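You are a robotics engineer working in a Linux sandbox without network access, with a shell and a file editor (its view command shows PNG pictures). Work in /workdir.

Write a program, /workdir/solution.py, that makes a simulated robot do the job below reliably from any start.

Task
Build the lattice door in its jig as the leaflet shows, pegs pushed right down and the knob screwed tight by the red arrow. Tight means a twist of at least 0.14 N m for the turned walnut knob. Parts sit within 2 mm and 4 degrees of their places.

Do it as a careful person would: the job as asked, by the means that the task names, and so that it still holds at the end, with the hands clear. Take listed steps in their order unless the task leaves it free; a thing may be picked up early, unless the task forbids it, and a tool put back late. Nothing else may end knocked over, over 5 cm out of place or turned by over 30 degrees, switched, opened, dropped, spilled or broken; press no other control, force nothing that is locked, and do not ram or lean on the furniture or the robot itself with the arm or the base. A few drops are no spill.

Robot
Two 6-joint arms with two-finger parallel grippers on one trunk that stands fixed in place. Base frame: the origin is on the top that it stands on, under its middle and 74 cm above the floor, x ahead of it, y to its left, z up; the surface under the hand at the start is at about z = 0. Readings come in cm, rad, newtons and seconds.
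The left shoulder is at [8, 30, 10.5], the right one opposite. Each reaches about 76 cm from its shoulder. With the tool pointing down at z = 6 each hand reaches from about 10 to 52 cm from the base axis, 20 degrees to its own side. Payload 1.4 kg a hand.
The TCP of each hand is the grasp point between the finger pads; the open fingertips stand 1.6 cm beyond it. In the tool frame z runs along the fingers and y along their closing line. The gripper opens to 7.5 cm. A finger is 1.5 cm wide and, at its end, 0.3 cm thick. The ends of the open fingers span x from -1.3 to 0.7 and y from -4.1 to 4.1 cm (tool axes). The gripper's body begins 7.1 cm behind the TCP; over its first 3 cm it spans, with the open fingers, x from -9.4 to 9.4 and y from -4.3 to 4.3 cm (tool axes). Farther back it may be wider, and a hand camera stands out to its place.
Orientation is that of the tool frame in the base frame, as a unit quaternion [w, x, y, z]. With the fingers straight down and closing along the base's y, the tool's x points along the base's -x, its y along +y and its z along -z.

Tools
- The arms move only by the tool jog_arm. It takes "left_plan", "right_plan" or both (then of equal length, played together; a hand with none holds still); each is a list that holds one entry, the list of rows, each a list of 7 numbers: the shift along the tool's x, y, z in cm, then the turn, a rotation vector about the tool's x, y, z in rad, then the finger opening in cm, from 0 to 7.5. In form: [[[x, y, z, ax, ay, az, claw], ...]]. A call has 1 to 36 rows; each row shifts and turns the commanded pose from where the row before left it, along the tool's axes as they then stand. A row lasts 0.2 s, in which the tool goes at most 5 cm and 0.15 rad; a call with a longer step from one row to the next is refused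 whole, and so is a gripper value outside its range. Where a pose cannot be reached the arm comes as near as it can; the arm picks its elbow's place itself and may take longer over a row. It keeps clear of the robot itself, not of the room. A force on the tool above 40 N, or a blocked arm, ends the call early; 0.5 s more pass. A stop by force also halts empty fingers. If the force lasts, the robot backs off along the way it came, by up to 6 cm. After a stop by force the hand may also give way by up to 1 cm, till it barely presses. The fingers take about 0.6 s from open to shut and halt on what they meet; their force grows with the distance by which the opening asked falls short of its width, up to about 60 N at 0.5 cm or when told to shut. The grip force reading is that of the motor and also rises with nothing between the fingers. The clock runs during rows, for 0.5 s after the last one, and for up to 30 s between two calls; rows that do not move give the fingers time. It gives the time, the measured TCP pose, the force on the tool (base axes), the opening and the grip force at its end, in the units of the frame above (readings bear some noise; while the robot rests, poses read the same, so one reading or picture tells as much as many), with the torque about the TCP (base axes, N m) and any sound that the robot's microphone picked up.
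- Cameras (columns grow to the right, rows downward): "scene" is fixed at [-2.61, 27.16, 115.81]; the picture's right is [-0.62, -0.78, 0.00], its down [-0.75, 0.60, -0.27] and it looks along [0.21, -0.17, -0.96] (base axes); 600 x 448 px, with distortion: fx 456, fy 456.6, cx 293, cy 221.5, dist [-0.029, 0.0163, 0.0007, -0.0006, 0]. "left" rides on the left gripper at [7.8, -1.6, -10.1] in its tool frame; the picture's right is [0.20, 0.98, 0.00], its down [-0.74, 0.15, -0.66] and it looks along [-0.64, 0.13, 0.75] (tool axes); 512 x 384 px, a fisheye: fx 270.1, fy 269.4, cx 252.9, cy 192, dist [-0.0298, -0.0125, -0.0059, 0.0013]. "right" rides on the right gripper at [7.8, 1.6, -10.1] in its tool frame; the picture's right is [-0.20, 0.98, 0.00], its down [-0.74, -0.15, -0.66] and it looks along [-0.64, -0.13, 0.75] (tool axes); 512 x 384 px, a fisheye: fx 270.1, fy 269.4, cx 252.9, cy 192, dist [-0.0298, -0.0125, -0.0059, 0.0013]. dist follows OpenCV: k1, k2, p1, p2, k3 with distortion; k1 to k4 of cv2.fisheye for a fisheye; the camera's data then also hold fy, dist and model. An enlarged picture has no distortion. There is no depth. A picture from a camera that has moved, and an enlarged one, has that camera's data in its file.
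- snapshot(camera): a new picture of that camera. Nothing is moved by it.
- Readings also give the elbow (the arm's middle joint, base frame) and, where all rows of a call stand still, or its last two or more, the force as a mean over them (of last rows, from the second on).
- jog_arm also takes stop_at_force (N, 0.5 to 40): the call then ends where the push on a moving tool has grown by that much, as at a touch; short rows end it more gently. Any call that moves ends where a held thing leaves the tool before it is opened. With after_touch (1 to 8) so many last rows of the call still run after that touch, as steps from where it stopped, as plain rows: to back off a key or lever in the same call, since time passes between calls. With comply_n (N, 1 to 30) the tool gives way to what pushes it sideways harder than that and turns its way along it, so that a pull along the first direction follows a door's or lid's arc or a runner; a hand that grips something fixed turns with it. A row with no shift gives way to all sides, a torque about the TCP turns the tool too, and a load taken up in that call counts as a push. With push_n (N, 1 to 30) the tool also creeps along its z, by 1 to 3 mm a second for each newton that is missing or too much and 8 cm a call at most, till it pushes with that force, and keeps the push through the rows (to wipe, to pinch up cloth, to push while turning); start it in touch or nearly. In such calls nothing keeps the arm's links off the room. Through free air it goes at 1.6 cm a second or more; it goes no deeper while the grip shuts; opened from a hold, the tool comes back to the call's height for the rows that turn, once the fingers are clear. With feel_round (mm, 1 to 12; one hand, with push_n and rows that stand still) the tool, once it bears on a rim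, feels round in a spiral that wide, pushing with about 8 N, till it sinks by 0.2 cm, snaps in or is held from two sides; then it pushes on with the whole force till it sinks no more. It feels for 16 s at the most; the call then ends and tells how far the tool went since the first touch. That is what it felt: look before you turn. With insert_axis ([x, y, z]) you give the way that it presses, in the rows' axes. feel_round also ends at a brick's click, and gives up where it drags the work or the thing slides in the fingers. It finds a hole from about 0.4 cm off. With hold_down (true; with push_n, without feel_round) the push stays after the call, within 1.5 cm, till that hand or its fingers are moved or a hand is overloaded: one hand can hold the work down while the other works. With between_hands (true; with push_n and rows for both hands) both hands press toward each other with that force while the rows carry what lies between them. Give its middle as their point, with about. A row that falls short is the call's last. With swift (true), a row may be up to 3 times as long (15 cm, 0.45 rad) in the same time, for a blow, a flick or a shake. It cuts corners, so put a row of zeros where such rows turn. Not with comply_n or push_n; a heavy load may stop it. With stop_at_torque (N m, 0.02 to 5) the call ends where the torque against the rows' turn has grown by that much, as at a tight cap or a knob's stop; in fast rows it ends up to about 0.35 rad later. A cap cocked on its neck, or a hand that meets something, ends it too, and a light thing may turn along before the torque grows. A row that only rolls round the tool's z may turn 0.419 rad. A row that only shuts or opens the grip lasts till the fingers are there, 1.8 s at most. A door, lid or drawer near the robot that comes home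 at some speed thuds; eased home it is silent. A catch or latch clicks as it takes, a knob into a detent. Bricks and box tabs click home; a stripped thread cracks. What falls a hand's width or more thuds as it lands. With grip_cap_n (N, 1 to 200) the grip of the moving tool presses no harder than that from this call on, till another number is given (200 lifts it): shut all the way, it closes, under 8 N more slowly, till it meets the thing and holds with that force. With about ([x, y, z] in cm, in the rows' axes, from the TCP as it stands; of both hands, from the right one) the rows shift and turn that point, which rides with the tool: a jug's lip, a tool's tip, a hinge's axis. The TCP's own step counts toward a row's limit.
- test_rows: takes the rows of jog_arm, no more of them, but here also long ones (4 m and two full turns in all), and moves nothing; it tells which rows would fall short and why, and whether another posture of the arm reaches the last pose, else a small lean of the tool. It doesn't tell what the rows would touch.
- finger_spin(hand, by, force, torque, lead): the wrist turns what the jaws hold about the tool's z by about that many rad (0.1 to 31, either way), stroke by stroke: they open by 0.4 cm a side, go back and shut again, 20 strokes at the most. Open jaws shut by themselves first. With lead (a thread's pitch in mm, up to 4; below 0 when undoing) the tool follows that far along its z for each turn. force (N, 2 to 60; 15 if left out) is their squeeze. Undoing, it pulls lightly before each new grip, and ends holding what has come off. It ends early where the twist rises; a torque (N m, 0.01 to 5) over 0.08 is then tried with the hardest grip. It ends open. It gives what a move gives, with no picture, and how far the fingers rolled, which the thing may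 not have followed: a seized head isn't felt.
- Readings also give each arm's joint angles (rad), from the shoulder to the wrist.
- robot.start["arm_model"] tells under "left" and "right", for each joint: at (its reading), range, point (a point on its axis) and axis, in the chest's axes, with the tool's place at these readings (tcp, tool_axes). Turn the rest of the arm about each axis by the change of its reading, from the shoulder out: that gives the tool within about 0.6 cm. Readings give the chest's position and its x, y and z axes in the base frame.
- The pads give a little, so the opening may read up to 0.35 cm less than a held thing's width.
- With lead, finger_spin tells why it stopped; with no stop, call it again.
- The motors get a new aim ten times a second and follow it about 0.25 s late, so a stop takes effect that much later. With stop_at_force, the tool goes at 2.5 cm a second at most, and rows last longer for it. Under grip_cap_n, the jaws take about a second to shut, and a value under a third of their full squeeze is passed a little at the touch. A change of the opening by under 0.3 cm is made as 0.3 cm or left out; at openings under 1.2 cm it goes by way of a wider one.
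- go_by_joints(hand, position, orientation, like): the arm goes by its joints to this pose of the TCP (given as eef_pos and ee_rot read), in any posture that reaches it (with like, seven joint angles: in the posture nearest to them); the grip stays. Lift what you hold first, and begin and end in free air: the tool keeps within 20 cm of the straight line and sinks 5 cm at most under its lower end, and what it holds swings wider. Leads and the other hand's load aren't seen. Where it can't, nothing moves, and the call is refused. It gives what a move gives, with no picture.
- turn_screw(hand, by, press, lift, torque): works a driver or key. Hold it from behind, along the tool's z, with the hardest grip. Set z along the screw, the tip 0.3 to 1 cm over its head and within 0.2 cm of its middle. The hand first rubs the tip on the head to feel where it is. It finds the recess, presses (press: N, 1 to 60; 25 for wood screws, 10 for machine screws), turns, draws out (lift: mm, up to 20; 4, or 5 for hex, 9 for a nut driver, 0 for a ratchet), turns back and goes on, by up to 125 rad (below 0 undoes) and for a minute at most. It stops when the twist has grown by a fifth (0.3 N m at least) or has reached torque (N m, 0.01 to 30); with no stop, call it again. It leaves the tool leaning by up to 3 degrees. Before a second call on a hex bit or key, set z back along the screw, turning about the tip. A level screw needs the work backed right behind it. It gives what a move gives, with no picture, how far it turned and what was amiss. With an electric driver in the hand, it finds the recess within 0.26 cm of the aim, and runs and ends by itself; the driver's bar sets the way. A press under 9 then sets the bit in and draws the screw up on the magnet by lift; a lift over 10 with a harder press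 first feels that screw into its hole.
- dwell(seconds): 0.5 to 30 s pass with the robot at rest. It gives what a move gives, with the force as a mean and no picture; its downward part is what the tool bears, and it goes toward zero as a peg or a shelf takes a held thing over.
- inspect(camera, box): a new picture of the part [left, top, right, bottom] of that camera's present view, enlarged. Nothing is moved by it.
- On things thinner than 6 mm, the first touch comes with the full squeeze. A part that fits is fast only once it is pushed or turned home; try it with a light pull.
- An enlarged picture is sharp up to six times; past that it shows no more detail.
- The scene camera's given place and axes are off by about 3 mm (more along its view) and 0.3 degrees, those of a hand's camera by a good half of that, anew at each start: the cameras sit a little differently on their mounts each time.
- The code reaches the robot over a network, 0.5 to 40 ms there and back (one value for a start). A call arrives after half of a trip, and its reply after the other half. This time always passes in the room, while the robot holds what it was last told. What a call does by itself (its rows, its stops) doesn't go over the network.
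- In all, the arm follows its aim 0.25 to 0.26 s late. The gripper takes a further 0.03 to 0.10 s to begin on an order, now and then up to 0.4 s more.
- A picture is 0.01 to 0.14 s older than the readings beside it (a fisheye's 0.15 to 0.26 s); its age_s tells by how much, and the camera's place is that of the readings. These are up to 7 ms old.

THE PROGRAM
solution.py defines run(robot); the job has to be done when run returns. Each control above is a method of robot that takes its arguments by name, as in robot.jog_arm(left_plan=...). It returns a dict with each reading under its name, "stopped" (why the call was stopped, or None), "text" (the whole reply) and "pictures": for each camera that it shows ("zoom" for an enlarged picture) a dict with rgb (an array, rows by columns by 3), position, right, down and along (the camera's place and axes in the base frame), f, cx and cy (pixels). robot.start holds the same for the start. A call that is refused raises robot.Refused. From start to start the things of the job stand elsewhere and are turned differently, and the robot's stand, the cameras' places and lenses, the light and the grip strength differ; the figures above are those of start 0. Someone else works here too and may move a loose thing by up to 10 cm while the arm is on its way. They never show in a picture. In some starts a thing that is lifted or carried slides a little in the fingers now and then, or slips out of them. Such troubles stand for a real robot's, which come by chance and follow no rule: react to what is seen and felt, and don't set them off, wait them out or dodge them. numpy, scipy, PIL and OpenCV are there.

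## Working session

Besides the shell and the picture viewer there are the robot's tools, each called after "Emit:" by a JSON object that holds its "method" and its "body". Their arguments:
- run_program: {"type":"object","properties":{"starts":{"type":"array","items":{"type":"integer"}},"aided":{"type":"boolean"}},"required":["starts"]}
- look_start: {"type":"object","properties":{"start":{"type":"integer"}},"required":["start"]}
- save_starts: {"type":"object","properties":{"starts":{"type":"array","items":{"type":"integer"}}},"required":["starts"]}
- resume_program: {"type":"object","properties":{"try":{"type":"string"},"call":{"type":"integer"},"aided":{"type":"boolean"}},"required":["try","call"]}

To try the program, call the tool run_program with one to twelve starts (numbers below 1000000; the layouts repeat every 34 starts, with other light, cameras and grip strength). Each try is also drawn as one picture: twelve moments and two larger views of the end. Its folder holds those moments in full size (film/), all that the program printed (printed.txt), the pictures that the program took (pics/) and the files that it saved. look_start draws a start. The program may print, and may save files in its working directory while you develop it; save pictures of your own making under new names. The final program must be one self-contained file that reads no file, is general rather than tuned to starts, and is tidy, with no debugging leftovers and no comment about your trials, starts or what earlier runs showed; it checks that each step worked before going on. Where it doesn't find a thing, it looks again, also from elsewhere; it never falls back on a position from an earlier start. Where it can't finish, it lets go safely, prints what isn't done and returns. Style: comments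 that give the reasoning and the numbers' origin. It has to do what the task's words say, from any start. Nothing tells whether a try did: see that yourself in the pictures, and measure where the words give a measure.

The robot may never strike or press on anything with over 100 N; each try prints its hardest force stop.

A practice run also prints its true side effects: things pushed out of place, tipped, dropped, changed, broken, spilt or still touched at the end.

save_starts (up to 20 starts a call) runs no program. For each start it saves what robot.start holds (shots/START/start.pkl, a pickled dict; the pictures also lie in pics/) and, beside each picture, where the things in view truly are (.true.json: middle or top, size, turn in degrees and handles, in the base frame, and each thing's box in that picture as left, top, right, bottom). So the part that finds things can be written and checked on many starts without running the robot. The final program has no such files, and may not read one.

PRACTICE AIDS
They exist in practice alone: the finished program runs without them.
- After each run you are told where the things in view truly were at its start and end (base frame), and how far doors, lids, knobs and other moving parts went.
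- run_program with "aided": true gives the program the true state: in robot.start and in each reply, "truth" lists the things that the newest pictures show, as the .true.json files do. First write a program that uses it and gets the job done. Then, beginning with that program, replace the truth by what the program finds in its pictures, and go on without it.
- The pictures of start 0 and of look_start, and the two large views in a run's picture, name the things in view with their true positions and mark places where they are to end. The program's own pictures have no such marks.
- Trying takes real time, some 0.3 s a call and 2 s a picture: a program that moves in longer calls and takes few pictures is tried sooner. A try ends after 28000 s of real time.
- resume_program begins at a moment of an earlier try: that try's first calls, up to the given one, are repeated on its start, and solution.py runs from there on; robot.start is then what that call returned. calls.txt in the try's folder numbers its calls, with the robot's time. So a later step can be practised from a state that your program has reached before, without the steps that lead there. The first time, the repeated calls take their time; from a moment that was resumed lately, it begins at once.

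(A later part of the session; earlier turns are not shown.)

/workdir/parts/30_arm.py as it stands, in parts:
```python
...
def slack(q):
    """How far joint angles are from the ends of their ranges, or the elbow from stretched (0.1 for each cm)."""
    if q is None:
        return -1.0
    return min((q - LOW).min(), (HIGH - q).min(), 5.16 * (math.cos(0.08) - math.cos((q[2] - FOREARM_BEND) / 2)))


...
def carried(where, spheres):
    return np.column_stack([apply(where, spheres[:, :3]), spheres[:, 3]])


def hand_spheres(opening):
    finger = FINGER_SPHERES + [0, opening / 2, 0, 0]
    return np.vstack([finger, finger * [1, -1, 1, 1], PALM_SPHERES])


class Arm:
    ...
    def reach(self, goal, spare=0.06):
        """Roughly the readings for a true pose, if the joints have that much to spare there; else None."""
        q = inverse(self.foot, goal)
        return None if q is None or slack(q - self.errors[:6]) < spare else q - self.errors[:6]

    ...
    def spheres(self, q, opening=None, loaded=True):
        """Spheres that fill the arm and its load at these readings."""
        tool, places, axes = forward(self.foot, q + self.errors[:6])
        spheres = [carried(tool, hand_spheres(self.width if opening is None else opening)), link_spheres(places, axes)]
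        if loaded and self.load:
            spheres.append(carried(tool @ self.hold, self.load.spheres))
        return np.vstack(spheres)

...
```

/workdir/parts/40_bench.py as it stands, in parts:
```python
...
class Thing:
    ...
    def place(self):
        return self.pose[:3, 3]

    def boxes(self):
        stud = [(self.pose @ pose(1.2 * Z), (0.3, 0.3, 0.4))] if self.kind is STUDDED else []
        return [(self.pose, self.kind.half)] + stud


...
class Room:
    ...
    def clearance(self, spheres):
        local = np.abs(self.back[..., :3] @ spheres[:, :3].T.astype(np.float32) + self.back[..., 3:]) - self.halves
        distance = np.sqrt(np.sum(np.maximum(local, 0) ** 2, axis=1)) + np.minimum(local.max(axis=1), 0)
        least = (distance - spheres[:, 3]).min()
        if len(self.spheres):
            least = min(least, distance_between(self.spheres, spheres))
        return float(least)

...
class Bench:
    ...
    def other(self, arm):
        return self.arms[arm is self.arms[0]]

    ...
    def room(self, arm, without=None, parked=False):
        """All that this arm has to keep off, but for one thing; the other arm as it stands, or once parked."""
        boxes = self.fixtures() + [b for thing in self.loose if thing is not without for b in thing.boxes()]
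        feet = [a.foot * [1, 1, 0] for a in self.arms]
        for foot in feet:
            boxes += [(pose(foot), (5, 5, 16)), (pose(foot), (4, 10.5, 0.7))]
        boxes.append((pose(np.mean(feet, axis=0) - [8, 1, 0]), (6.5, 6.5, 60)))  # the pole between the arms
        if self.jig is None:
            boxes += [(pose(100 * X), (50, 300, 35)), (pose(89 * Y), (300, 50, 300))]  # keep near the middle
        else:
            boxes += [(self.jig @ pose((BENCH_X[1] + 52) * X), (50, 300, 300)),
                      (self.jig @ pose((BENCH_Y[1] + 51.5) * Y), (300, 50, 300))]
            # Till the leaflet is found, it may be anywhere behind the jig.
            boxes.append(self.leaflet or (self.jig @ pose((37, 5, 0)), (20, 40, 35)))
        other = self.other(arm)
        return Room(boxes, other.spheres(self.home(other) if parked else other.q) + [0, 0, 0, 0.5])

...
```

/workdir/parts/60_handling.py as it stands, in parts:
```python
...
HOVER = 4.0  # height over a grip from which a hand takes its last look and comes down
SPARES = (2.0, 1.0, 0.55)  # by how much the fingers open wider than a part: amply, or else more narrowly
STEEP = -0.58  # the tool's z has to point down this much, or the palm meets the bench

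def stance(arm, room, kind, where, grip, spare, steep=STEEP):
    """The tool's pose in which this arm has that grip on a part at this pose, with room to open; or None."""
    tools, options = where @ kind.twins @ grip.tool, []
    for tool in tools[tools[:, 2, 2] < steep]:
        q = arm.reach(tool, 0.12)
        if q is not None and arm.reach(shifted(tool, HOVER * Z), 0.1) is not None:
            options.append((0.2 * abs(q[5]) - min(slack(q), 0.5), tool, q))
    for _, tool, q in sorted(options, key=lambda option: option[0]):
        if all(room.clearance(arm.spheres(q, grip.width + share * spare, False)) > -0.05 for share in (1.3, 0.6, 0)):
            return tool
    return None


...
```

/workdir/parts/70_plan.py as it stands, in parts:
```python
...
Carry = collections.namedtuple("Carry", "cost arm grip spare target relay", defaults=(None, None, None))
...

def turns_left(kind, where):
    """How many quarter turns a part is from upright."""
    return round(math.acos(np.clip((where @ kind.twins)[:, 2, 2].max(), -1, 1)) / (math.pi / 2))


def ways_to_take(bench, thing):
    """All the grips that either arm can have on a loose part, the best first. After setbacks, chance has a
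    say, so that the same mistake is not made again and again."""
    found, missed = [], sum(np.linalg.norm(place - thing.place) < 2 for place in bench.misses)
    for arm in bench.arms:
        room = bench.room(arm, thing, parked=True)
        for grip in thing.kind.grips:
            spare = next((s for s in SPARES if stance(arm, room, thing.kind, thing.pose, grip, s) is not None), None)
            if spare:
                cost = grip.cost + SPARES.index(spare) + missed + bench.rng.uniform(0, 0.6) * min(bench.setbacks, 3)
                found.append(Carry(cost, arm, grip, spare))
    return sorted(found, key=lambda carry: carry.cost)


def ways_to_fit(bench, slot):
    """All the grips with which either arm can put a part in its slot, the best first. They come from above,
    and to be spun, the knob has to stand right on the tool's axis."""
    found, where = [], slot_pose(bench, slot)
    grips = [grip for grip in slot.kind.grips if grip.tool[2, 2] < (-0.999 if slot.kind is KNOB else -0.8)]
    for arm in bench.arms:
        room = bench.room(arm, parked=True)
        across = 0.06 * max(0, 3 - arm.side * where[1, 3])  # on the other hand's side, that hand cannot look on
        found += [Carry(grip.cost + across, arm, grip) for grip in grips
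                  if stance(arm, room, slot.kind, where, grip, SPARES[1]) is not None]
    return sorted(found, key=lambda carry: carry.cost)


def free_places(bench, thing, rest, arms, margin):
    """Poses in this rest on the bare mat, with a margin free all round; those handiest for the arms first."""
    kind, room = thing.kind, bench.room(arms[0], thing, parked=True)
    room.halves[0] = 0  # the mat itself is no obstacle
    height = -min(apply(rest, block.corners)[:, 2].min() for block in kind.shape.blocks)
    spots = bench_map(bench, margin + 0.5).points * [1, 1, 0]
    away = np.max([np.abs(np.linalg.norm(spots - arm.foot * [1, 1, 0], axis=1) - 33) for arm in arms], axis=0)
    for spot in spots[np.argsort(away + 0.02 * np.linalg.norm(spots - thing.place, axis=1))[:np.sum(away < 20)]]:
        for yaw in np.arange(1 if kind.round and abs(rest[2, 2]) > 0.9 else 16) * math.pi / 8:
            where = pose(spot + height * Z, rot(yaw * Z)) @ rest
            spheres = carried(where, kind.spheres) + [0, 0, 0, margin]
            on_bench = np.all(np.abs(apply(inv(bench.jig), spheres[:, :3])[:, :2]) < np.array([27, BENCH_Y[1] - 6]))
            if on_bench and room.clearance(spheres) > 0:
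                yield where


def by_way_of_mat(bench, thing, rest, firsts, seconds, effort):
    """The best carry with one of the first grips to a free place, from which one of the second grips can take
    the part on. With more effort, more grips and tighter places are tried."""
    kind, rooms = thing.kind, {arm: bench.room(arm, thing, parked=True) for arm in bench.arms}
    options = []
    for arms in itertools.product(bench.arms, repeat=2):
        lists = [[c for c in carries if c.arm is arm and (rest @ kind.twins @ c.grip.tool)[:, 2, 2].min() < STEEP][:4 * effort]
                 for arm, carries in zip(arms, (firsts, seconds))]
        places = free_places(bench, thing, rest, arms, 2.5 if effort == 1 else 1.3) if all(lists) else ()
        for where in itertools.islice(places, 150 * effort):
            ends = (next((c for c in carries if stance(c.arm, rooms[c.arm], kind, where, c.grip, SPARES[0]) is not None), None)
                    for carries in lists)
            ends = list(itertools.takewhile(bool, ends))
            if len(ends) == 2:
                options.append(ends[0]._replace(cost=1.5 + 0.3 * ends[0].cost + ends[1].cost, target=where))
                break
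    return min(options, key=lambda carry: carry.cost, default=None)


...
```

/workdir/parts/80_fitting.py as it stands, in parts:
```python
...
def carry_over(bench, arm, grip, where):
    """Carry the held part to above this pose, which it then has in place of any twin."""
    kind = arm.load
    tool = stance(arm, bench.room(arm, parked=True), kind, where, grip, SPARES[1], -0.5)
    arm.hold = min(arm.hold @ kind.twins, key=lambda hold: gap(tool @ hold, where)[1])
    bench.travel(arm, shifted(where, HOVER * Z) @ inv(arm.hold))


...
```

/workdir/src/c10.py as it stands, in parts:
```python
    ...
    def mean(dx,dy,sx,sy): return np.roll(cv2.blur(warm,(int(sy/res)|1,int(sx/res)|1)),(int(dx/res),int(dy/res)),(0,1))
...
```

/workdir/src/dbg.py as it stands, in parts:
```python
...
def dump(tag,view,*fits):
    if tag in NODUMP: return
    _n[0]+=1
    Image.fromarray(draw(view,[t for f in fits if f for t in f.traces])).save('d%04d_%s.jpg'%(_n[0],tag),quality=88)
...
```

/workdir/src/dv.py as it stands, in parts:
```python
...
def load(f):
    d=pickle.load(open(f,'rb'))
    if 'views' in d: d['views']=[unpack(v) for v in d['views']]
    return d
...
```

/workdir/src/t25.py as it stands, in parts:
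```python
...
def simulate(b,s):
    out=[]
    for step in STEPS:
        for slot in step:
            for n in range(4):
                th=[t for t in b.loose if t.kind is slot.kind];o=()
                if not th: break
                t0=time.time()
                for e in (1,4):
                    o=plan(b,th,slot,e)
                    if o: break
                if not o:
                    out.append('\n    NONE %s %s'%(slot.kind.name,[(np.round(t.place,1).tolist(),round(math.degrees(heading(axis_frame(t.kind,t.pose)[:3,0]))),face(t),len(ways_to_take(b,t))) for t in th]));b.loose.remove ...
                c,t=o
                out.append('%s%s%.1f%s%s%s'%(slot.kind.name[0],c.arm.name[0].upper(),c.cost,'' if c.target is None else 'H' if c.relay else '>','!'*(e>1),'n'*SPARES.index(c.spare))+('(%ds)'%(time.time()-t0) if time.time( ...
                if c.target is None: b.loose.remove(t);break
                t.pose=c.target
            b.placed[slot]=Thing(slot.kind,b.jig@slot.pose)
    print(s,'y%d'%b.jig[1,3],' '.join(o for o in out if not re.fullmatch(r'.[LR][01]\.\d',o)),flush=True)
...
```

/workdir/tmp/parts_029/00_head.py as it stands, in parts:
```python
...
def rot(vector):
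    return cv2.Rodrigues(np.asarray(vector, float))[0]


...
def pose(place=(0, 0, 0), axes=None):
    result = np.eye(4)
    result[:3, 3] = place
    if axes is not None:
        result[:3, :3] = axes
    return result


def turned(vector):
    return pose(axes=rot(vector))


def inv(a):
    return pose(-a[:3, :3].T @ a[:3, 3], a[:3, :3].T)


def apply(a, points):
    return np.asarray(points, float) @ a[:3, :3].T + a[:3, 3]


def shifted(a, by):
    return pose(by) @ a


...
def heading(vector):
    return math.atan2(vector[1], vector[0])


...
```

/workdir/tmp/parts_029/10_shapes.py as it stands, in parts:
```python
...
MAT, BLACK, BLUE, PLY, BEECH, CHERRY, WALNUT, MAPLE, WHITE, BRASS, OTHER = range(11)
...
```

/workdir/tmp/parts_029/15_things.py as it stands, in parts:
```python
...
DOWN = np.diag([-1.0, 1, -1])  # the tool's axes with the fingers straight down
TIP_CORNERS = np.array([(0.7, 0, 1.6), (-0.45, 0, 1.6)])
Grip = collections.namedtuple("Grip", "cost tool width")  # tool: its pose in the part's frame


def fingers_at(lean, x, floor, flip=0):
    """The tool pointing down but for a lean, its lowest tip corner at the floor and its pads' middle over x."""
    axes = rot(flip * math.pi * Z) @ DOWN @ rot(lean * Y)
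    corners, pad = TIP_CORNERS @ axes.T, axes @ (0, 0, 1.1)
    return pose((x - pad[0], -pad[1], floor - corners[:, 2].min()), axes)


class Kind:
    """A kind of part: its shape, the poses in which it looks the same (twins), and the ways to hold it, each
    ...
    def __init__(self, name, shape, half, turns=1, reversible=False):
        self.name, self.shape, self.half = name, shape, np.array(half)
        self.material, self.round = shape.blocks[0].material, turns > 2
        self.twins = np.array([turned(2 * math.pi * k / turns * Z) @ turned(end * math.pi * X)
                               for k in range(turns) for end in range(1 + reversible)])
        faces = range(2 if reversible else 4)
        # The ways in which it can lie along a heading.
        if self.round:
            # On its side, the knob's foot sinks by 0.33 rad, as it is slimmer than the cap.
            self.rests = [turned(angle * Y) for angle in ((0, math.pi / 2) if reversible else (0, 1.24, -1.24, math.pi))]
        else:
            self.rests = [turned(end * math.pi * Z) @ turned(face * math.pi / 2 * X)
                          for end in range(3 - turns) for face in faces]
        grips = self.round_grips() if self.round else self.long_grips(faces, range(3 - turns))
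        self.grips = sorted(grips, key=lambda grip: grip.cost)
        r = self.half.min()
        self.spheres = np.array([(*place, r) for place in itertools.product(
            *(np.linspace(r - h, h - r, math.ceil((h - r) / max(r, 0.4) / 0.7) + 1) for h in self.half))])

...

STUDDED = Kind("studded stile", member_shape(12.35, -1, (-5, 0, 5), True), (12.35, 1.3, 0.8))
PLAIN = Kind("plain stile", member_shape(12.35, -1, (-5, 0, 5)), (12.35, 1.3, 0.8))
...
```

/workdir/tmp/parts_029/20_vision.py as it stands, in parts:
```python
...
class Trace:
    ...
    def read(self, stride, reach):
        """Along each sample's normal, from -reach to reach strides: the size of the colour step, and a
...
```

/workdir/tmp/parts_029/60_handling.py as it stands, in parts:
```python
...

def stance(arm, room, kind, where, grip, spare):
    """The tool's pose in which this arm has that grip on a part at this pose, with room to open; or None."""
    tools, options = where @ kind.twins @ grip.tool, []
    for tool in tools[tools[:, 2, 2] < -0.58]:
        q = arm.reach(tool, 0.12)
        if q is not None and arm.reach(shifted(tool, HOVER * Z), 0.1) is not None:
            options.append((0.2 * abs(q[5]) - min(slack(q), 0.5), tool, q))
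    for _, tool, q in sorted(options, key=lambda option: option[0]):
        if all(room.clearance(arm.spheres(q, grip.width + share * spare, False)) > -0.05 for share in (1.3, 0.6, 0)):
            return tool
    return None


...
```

View /workdir/tmp/m.png

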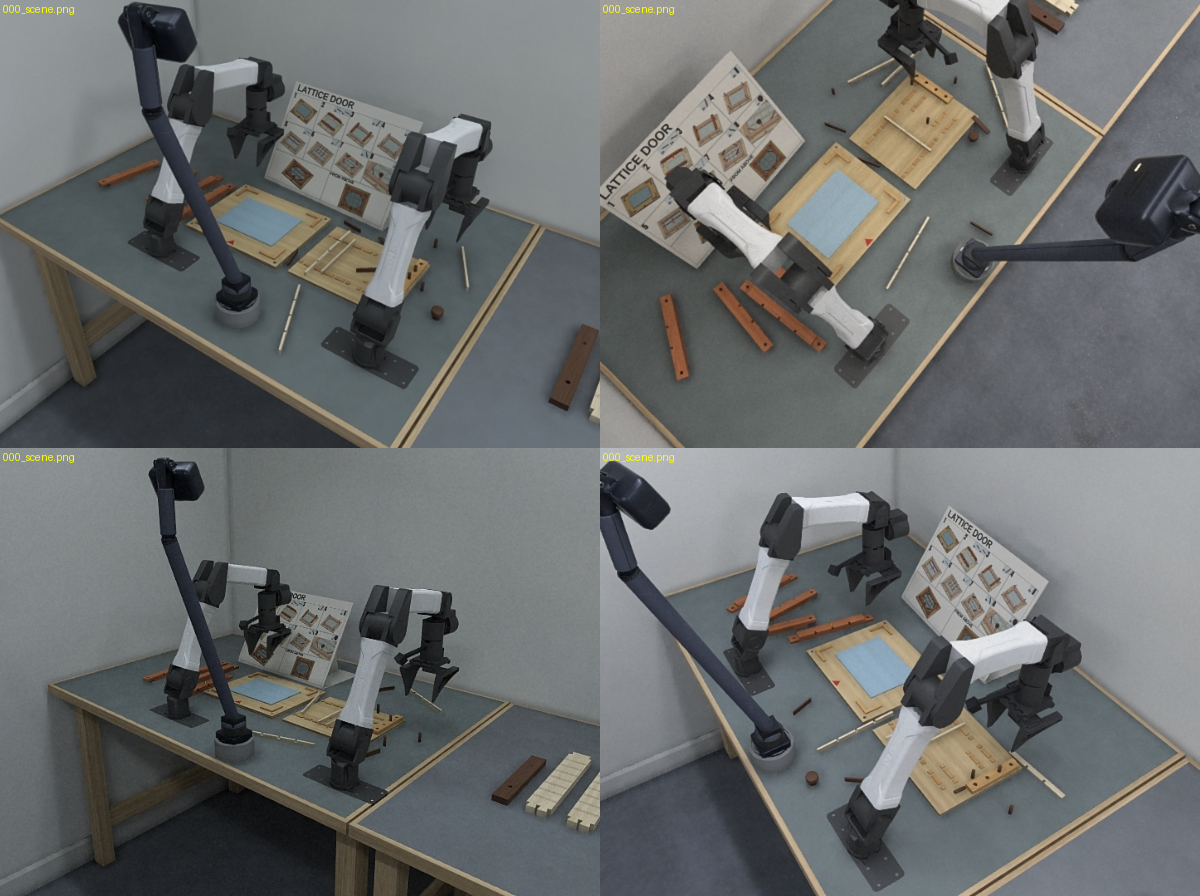

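```bash
cd /workdir; cat > src/ed.py <<'E'
def sub(f,a,b):
    s=open('/workdir/parts/'+f).read();assert s.count(a)==1,(f,a,s.count(a));open('/workdir/parts/'+f,'w').write(s.replace(a,b))
def between(f,a,z,b):
    s=open('/workdir/parts/'+f).read();assert s.count(a)==1,(f,a,s.count(a));i=s.index(a);j=s.index(z,i+1) if z else len(s);open('/workdir/parts/'+f,'w').write(s[:i]+b+s[j:])
E
python3 - <<'E'
exec(open('/workdir/src/ed.py').read())
sub('15_things.py','''Grip = collections.namedtuple("Grip", "cost tool width")  # tool: its pose in the part's frame
''','''# The tool's pose in a part's frame, and the width between the pads. A grip that comes askew squares the part up
# as it shuts, and so turns into another grip (after).
Grip = collections.namedtuple("Grip", "cost tool width after", defaults=(None,))
LEANS = np.arange(-0.8, 0.61, 0.2)  # below 0 the camera goes down; beyond these, it or the palm meets the bench
''')
between('15_things.py','        faces = range(2 if reversible else 4)\n','STUDDED = Kind(','''        faces, flips = range(2 if reversible else 4), range(3 - turns)
        # The ways in which it can lie along a heading. On its side, the knob's slim foot sinks by 0.33 rad.
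        if self.round:
            rests = [turned(angle * Y) for angle in ((0, math.pi / 2) if reversible else (0, 1.24, -1.24, math.pi))]
        else:
            rests = [turned(flip * math.pi * Z) @ turned(face * math.pi / 2 * X) for flip in flips for face in faces]
        corners = np.vstack([block.corners for block in shape.blocks if block.material != BRASS])
        self.rests = [shifted(rest, -apply(rest, corners)[:, 2].min() * Z) for rest in rests]
        self.grips = sorted(self.round_grips() if self.round else self.long_grips(faces, flips), key=lambda grip: grip.cost)
        self.last_resorts = [] if self.round else list(self.awkward_grips(faces, flips))
        r = self.half.min()
        self.spheres = np.array([(*place, r) for place in itertools.product(
            *(np.linspace(r - h, h - r, math.ceil((h - r) / max(r, 0.4) / 0.7) + 1) for h in self.half))])

    def section(self, face):
        """With this face up: the turn that brings it there, the half width and height, and the height for the
        fingertips, which stay 0.2 cm above the underside if they can."""
        width, height = self.half[1:][::-1 if face % 2 else 1]
        return turned(face * math.pi / 2 * X), width, height, max(0.2 - height, height - 1.05) if height > 0.3 else 0.03 - height

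    def long_grips(self, faces, flips):
        """Across any face, anywhere short of the ends."""
        for face, flip, share, lean in itertools.product(faces, flips, np.linspace(-0.7, 0.7, 13 if self.half[0] > 5 else 7), LEANS):
            turn, width, _, floor = self.section(face)
            # The camera sees only what lies ahead of the fingers, so it is better to have a little more there.
            cost = 3 * abs(lean) + 3 * abs(share + 0.1 * (2 * flip - 1))
            yield Grip(cost, turn @ fingers_at(lean, share * self.half[0], floor, flip), 2 * width)

    def awkward_grips(self, faces, flips):
        """For a part that lies far off or close beside something, and only to bring it elsewhere: a bar by its very
        end, a brace from end to end, or any part with the hand canted about it, one fingertip near the ground."""
        for face, flip, lean in itertools.product(faces, flips, LEANS):
            turn, width, height, floor = self.section(face)
            if self.half[0] < 3.5:
                for aside in (-0.3, 0, 0.3):
                    tool = turned(math.pi / 2 * Z) @ fingers_at(lean, aside * width / 0.6, floor)
                    yield Grip(3 + 3 * abs(lean) + abs(aside), turn @ tool, 2 * self.half[0] - 0.1)
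            elif self.half[1] < 0.3:
                for x in (0.8 - self.half[0], self.half[0] - 0.8):
                    yield Grip(3 + 3 * abs(lean), turn @ fingers_at(lean, x, floor, flip), 2 * width)
            for share, cant in itertools.product((-0.7, -0.35, 0, 0.35, 0.7), (-0.6, -0.4, -0.2, 0.2, 0.4, 0.6)):
                askew = 2 * width * math.cos(cant) + 0.8 * abs(math.sin(cant))
                tips = max(floor, 0.03 - height + (askew / 2 + 0.9) * abs(math.sin(cant)))
                if tips < height - 0.4:
                    square = fingers_at(lean, share * self.half[0], 0, flip)
                    tool = pose((0, (height - tips) * math.tan(cant) / 2, tips), rot(cant * X)) @ square
                    cost = 3 + 3 * math.hypot(lean, 1.3 * cant) + abs(share)
                    yield Grip(cost, turn @ tool, askew, Grip(cost, turn @ shifted(square, tips * Z), 2 * width))

    def round_grips(self):
        """By the upper end: from above, and from the side for a part that lies. Taken with a lean of 0.84 rad to
        one side, it stands when the hand leans by 0.73 rad to the other."""
        radius, height = self.half[1:]
        for lean in LEANS[1:]:
            yield Grip(3 * abs(lean), fingers_at(lean, 0, height - 1.05), 2 * radius)
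        for flip, lean in itertools.product((0, 1), np.arange(-0.84, 0.6, 0.14)):
            tool = fingers_at(lean, 0.55 - height, max(0.03 - radius, -0.8), flip)
            yield Grip(1 + 3 * abs(lean), turned(math.pi / 2 * Y) @ tool, 2 * radius)

    def rest_of(self, where):
        """The rest that has the same side up as this pose."""
        return max(self.rests, key=lambda rest: ((rest @ self.twins)[:, 2, :3] @ where[2, :3]).max())

    def turns_left(self, where):
        """How many quarter turns a pose is from upright."""
        return round(math.acos(np.clip((where @ self.twins)[:, 2, 2].max(), -1, 1)) / (math.pi / 2))


''')
sub('40_bench.py','''            boxes += [(pose(foot), (5, 5, 16)), (pose(foot), (4, 10.5, 0.7))]
        boxes.append((pose(np.mean(feet, axis=0) - [8, 1, 0]), (6.5, 6.5, 60)))  # the pole between the arms
''','''            boxes += [(pose(foot), (4.4, 4.4, 16)), (pose(foot), (4, 10.5, 0.7))]
        pole = pose(np.mean(feet, axis=0) - [8, 1, 0])  # it stands between the arms on a round foot and slants back
        boxes += [(pole, (5.3, 5.3, 5)), (shifted(pole, -1.5 * X), (5, 4.5, 60))]
''')
between('70_plan.py','def turns_left(','def ways_to_fit(','''def ways_to_take(bench, thing):
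    """All the grips that either arm can have on a loose part, the best first. After setbacks, chance has a
    say, so that the same mistake is not made again and again."""
    found, missed = [], sum(np.linalg.norm(place - thing.place) < 2 for place in bench.misses)
    for grips in (thing.kind.grips, thing.kind.last_resorts):
        for arm in bench.arms if missed > 1 or all(carry.cost > 3.5 for carry in found) else ():
            room = bench.room(arm, thing, parked=True)
            for grip in grips:
                spare = next((s for s in SPARES if stance(arm, room, thing.kind, thing.pose, grip, s) is not None), None)
                if spare:
                    cost = grip.cost + SPARES.index(spare) ** 2 + missed + bench.rng.uniform(0, 0.6) * min(bench.setbacks, 4)
                    found.append(Carry(cost, arm, grip, spare))
    return sorted(found, key=lambda carry: carry.cost)


''')
sub('70_plan.py','''    height = -min(apply(rest, block.corners)[:, 2].min() for block in kind.shape.blocks)
''','')
sub('70_plan.py','pose(spot + height * Z, rot(yaw * Z)) @ rest','pose(spot, rot(yaw * Z)) @ rest')
between('70_plan.py','def by_way_of_mat(',None,'''def suits(kind, rest, grip):
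    """Whether the hand comes from above and clears the mat when it has this grip on a part in this rest."""
    tools = rest @ kind.twins @ (grip.after or grip).tool
    tool = tools[tools[:, 2, 2].argmin()]
    return tool[2, 2] < STEEP and (carried(tool, hand_spheres(grip.width)) @ [0, 0, 1, -1]).min() > -0.05


def by_way_of_mat(bench, thing, rest, firsts, seconds, effort):
    """The best carry with one of the first grips to a free place, from which one of the second grips can take
    the part on. With more effort, more grips and tighter places are tried."""
    kind, rooms = thing.kind, {arm: bench.room(arm, thing, parked=True) for arm in bench.arms}
    options = []
    for arms in itertools.product(bench.arms, repeat=2):
        lists = [list(itertools.islice((c for c in carries if c.arm is arm and suits(kind, rest, c.grip)), 4 * effort))
                 for arm, carries in zip(arms, (firsts, seconds))]
        places = free_places(bench, thing, rest, arms, 2.5 if effort == 1 else 1.3) if all(lists) else ()
        for where in itertools.islice(places, 150 * effort):
            ends = (next((c for c in carries if stance(c.arm, rooms[c.arm], kind, where, c.grip.after or c.grip, SPARES[0])
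                          is not None), None) for carries in lists)
            ends = list(itertools.takewhile(bool, ends))
            if len(ends) == 2:
                options.append(ends[0]._replace(cost=1.5 + 0.3 * ends[0].cost + ends[1].cost, target=where))
                break
    return min(options, key=lambda carry: carry.cost, default=None)


def meeting(bench, thing, carry):
    """A relay in which the other hand gets a long part a quarter turn nearer to its top. The part is rolled
    by 45 degrees, so that each hand comes from its own side."""
    kind, giver, taker, held = thing.kind, carry.arm, bench.other(carry.arm), carry.grip.after or carry.grip
    rooms, options = [bench.room(arm, thing, parked=True) for arm in (giver, taker)], []
    grips = [grip for grip in kind.grips if abs(grip.tool[0, 2]) < 0.01
             and kind.turns_left(pose(axes=DOWN) @ inv(grip.tool)) == kind.turns_left(thing.pose) - 1]
    for x, yaw, roll in itertools.product((30, 36), np.arange(12) * math.pi / 6, (-math.pi / 4, math.pi / 4)):
        where = pose((x, 0, 13), rot(yaw * Z) @ rot(roll * X)) @ kind.rest_of(thing.pose)
        first = stance(giver, rooms[0], kind, where, held, SPARES[0])
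        if first is not None and giver.side * first[1, 2] < -0.4:
            rooms[1].spheres = giver.spheres(giver.reach(first), held.width, False) + [0, 0, 0, 0.6]
            for grip in grips:
                second = stance(taker, rooms[1], kind, where, grip, SPARES[0])
                if second is not None:
                    ease = min(slack(arm.reach(tool @ pose(-back * Z), -1)) for back in (0, HOVER + 1)
                               for arm, tool in ((giver, first), (taker, second)))
                    options += [(grip.cost - 3 * ease, where, grip)] * bool(ease > 0.1)
                    break
    return min(options, key=lambda option: option[0], default=())[1:]


def detour(bench, thing, takes, fits, effort):
    """A carry that leaves a part handier for its slot, and a quarter turn nearer to upright if it is not."""
    kind, turns = thing.kind, thing.kind.turns_left(thing.pose)
    anyhow = [Carry(grip.cost, arm, grip) for grip in kind.grips for arm in bench.arms]
    onward = fits if turns < 2 else anyhow
    for rest in (rest for rest in kind.rests if kind.turns_left(rest) == max(turns - 1, 0)):
        if kind.round or not turns:
            carry = by_way_of_mat(bench, thing, rest, takes, onward, effort)
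            if carry or not turns:
                return carry
            anyhow = [carry for carry in anyhow if suits(kind, rest, carry.grip)]
            break
        for carry in takes[:12 * effort]:
            relay = meeting(bench, thing, carry)
            last = relay and by_way_of_mat(bench, thing, rest, [Carry(0, bench.other(carry.arm), relay[1])], onward, effort)
            if last:
                return carry._replace(cost=carry.cost + last.cost, target=last.target, relay=relay)
    # It cannot be turned from where it lies, so it is first brought to a better place.
    return by_way_of_mat(bench, thing, kind.rest_of(thing.pose), takes, anyhow, effort) if effort > 1 else None


def plan(bench, things, slot, effort):
    """The best next carry that brings one of these parts on its way to a slot, and that part; or nothing."""
    takes, fits = {thing: ways_to_take(bench, thing) for thing in things}, ways_to_fit(bench, slot)
    extra = {(carry.arm, id(carry.grip)): carry.cost - carry.grip.cost for carry in fits}
    options = [(carry._replace(cost=carry.cost + extra[carry.arm, id(carry.grip)]), thing)
               for thing in things for carry in takes[thing] if (carry.arm, id(carry.grip)) in extra]
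    for thing in sorted(filter(takes.get, things), key=lambda thing: takes[thing][0].cost + 3 * slot.kind.turns_left(thing.pose)):
        if fits and all(carry.target is None and carry.cost > fits[0].cost + 1.5 for carry, _ in options):
            carry = detour(bench, thing, takes[thing], fits, effort)
            options += [(carry, thing)] if carry else []
    return min(options, key=lambda option: option[0].cost, default=())


''')
sub('60_handling.py','def stance(arm, room, kind, where, grip, spare, steep=STEEP):','def stance(arm, room, kind, where, grip, spare):')
sub('60_handling.py','tools[tools[:, 2, 2] < steep]','tools[tools[:, 2, 2] < STEEP]')
sub('60_handling.py','''        if all(room.clearance(arm.spheres(q, grip.width + share * spare, False)) > -0.05 for share in (1.3, 0.6, 0)):''',
'''        if all(room.clearance(arm.spheres(q, min(grip.width + share * spare, 7.8), False)) > -0.05 for share in (1.3, 0.6, 0)):''')
sub('80_fitting.py','kind, where, grip, SPARES[1], -0.5)','kind, where, grip, SPARES[1])')
E
python3 - <<'E'
import pickle
L=pickle.load(open('/workdir/tmp/layouts.pkl','rb'));L[32]['y0']=17.1;L[29]['y0']=2.1
pickle.dump(L,open('/workdir/tmp/layouts.pkl','wb'))
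E
sed -i "s/'n'\*SPARES.index(c.spare))/'n'*SPARES.index(c.spare)+('' if any(c.grip is g for g in t.kind.grips) else '[%s %.0f,%.0f]'%('cant' if c.grip.after else 'end',*t.place[:2])))/; s/r'.\[LR\]\[01\]\\\\.\\\\d'/r'.[LR][012]\\\\.\\\\d>?'/" src/t25.py; grep -n fullmatch src/t25.py | cut -c1-200
python3 build.py; time python3 -c "import solution"; (python3 src/t25.py $(seq 0 2 33) > tmp/a.txt 2>&1 & python3 src/t25.py $(seq 1 2 33) > tmp/b.txt 2>&1; wait); cat tmp/a.txt tmp/b.txt | grep -v "^[0-9]* y-*[0-9]* $"
```

```text
33:    print(s,'y%d'%b.jig[1,3],' '.join(o for o in out if not re.fullmatch(r'.[LR][012]\.\d>?',o)),flush=True)
0 y17 bR2.8H bR3.2>[end 60,-17]
6 y2 bR3.6H bR4.8H[end 21,-39]
8 y12 pR5.6>!n pR5.6>!n pR3.3> sR2.1>n bR2.7H
10 y12 bL1.9n bL1.9n bR3.5H
12 y-17 bR2.6>n bR2.8>n bR3.2>[end 54,-65]
14 y17 lR4.6H[end 21,-20] sR3.1>[cant 58,-18]
16 y-17 lR2.6Hn sR3.0>
18 y22 rL2.7>[cant 45,66]
22 y22 pR2.9>n pR5.6>!n lL3.6H sR3.5>[cant 63,-19]
24 y22 lL1.7n sL1.7n
26 y22 bR2.8H bR2.9H bR3.1>[end 58,-18]
28 y-17 bR3.2> bR3.4>[end 62,-60]
30 y22 pR2.9>n
32 y17 bR3.8>n[cant 38,2]
3 y12 pR5.6>!n pR3.3> sR2.1H
5 y22 sL1.1n bL2.7>[end 33,6] bR2.7H
9 y-17 pR3.8>nn bR3.4>[end 58,-65]
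11 y22 bL3.2>
15 y22 bR3.5H
17 y22 bR3.1>
21 y12 bR2.6>n
25 y-7 sL3.0> bR1.3n bR3.7H
27 y17 bL1.9n
    NONE rail [([25.9, 64.7, 0.8], -12, '+z', 0)] sR2.7>[end 28,-8] bR1.3n bR3.7Hn 
    NONE brace [([42.4, -4.1, 0.6], -101, '+z', 0)]
31 y22 sL1.3n
real	0m1.175s
user	0m1.160s
sys	0m0.088s
```

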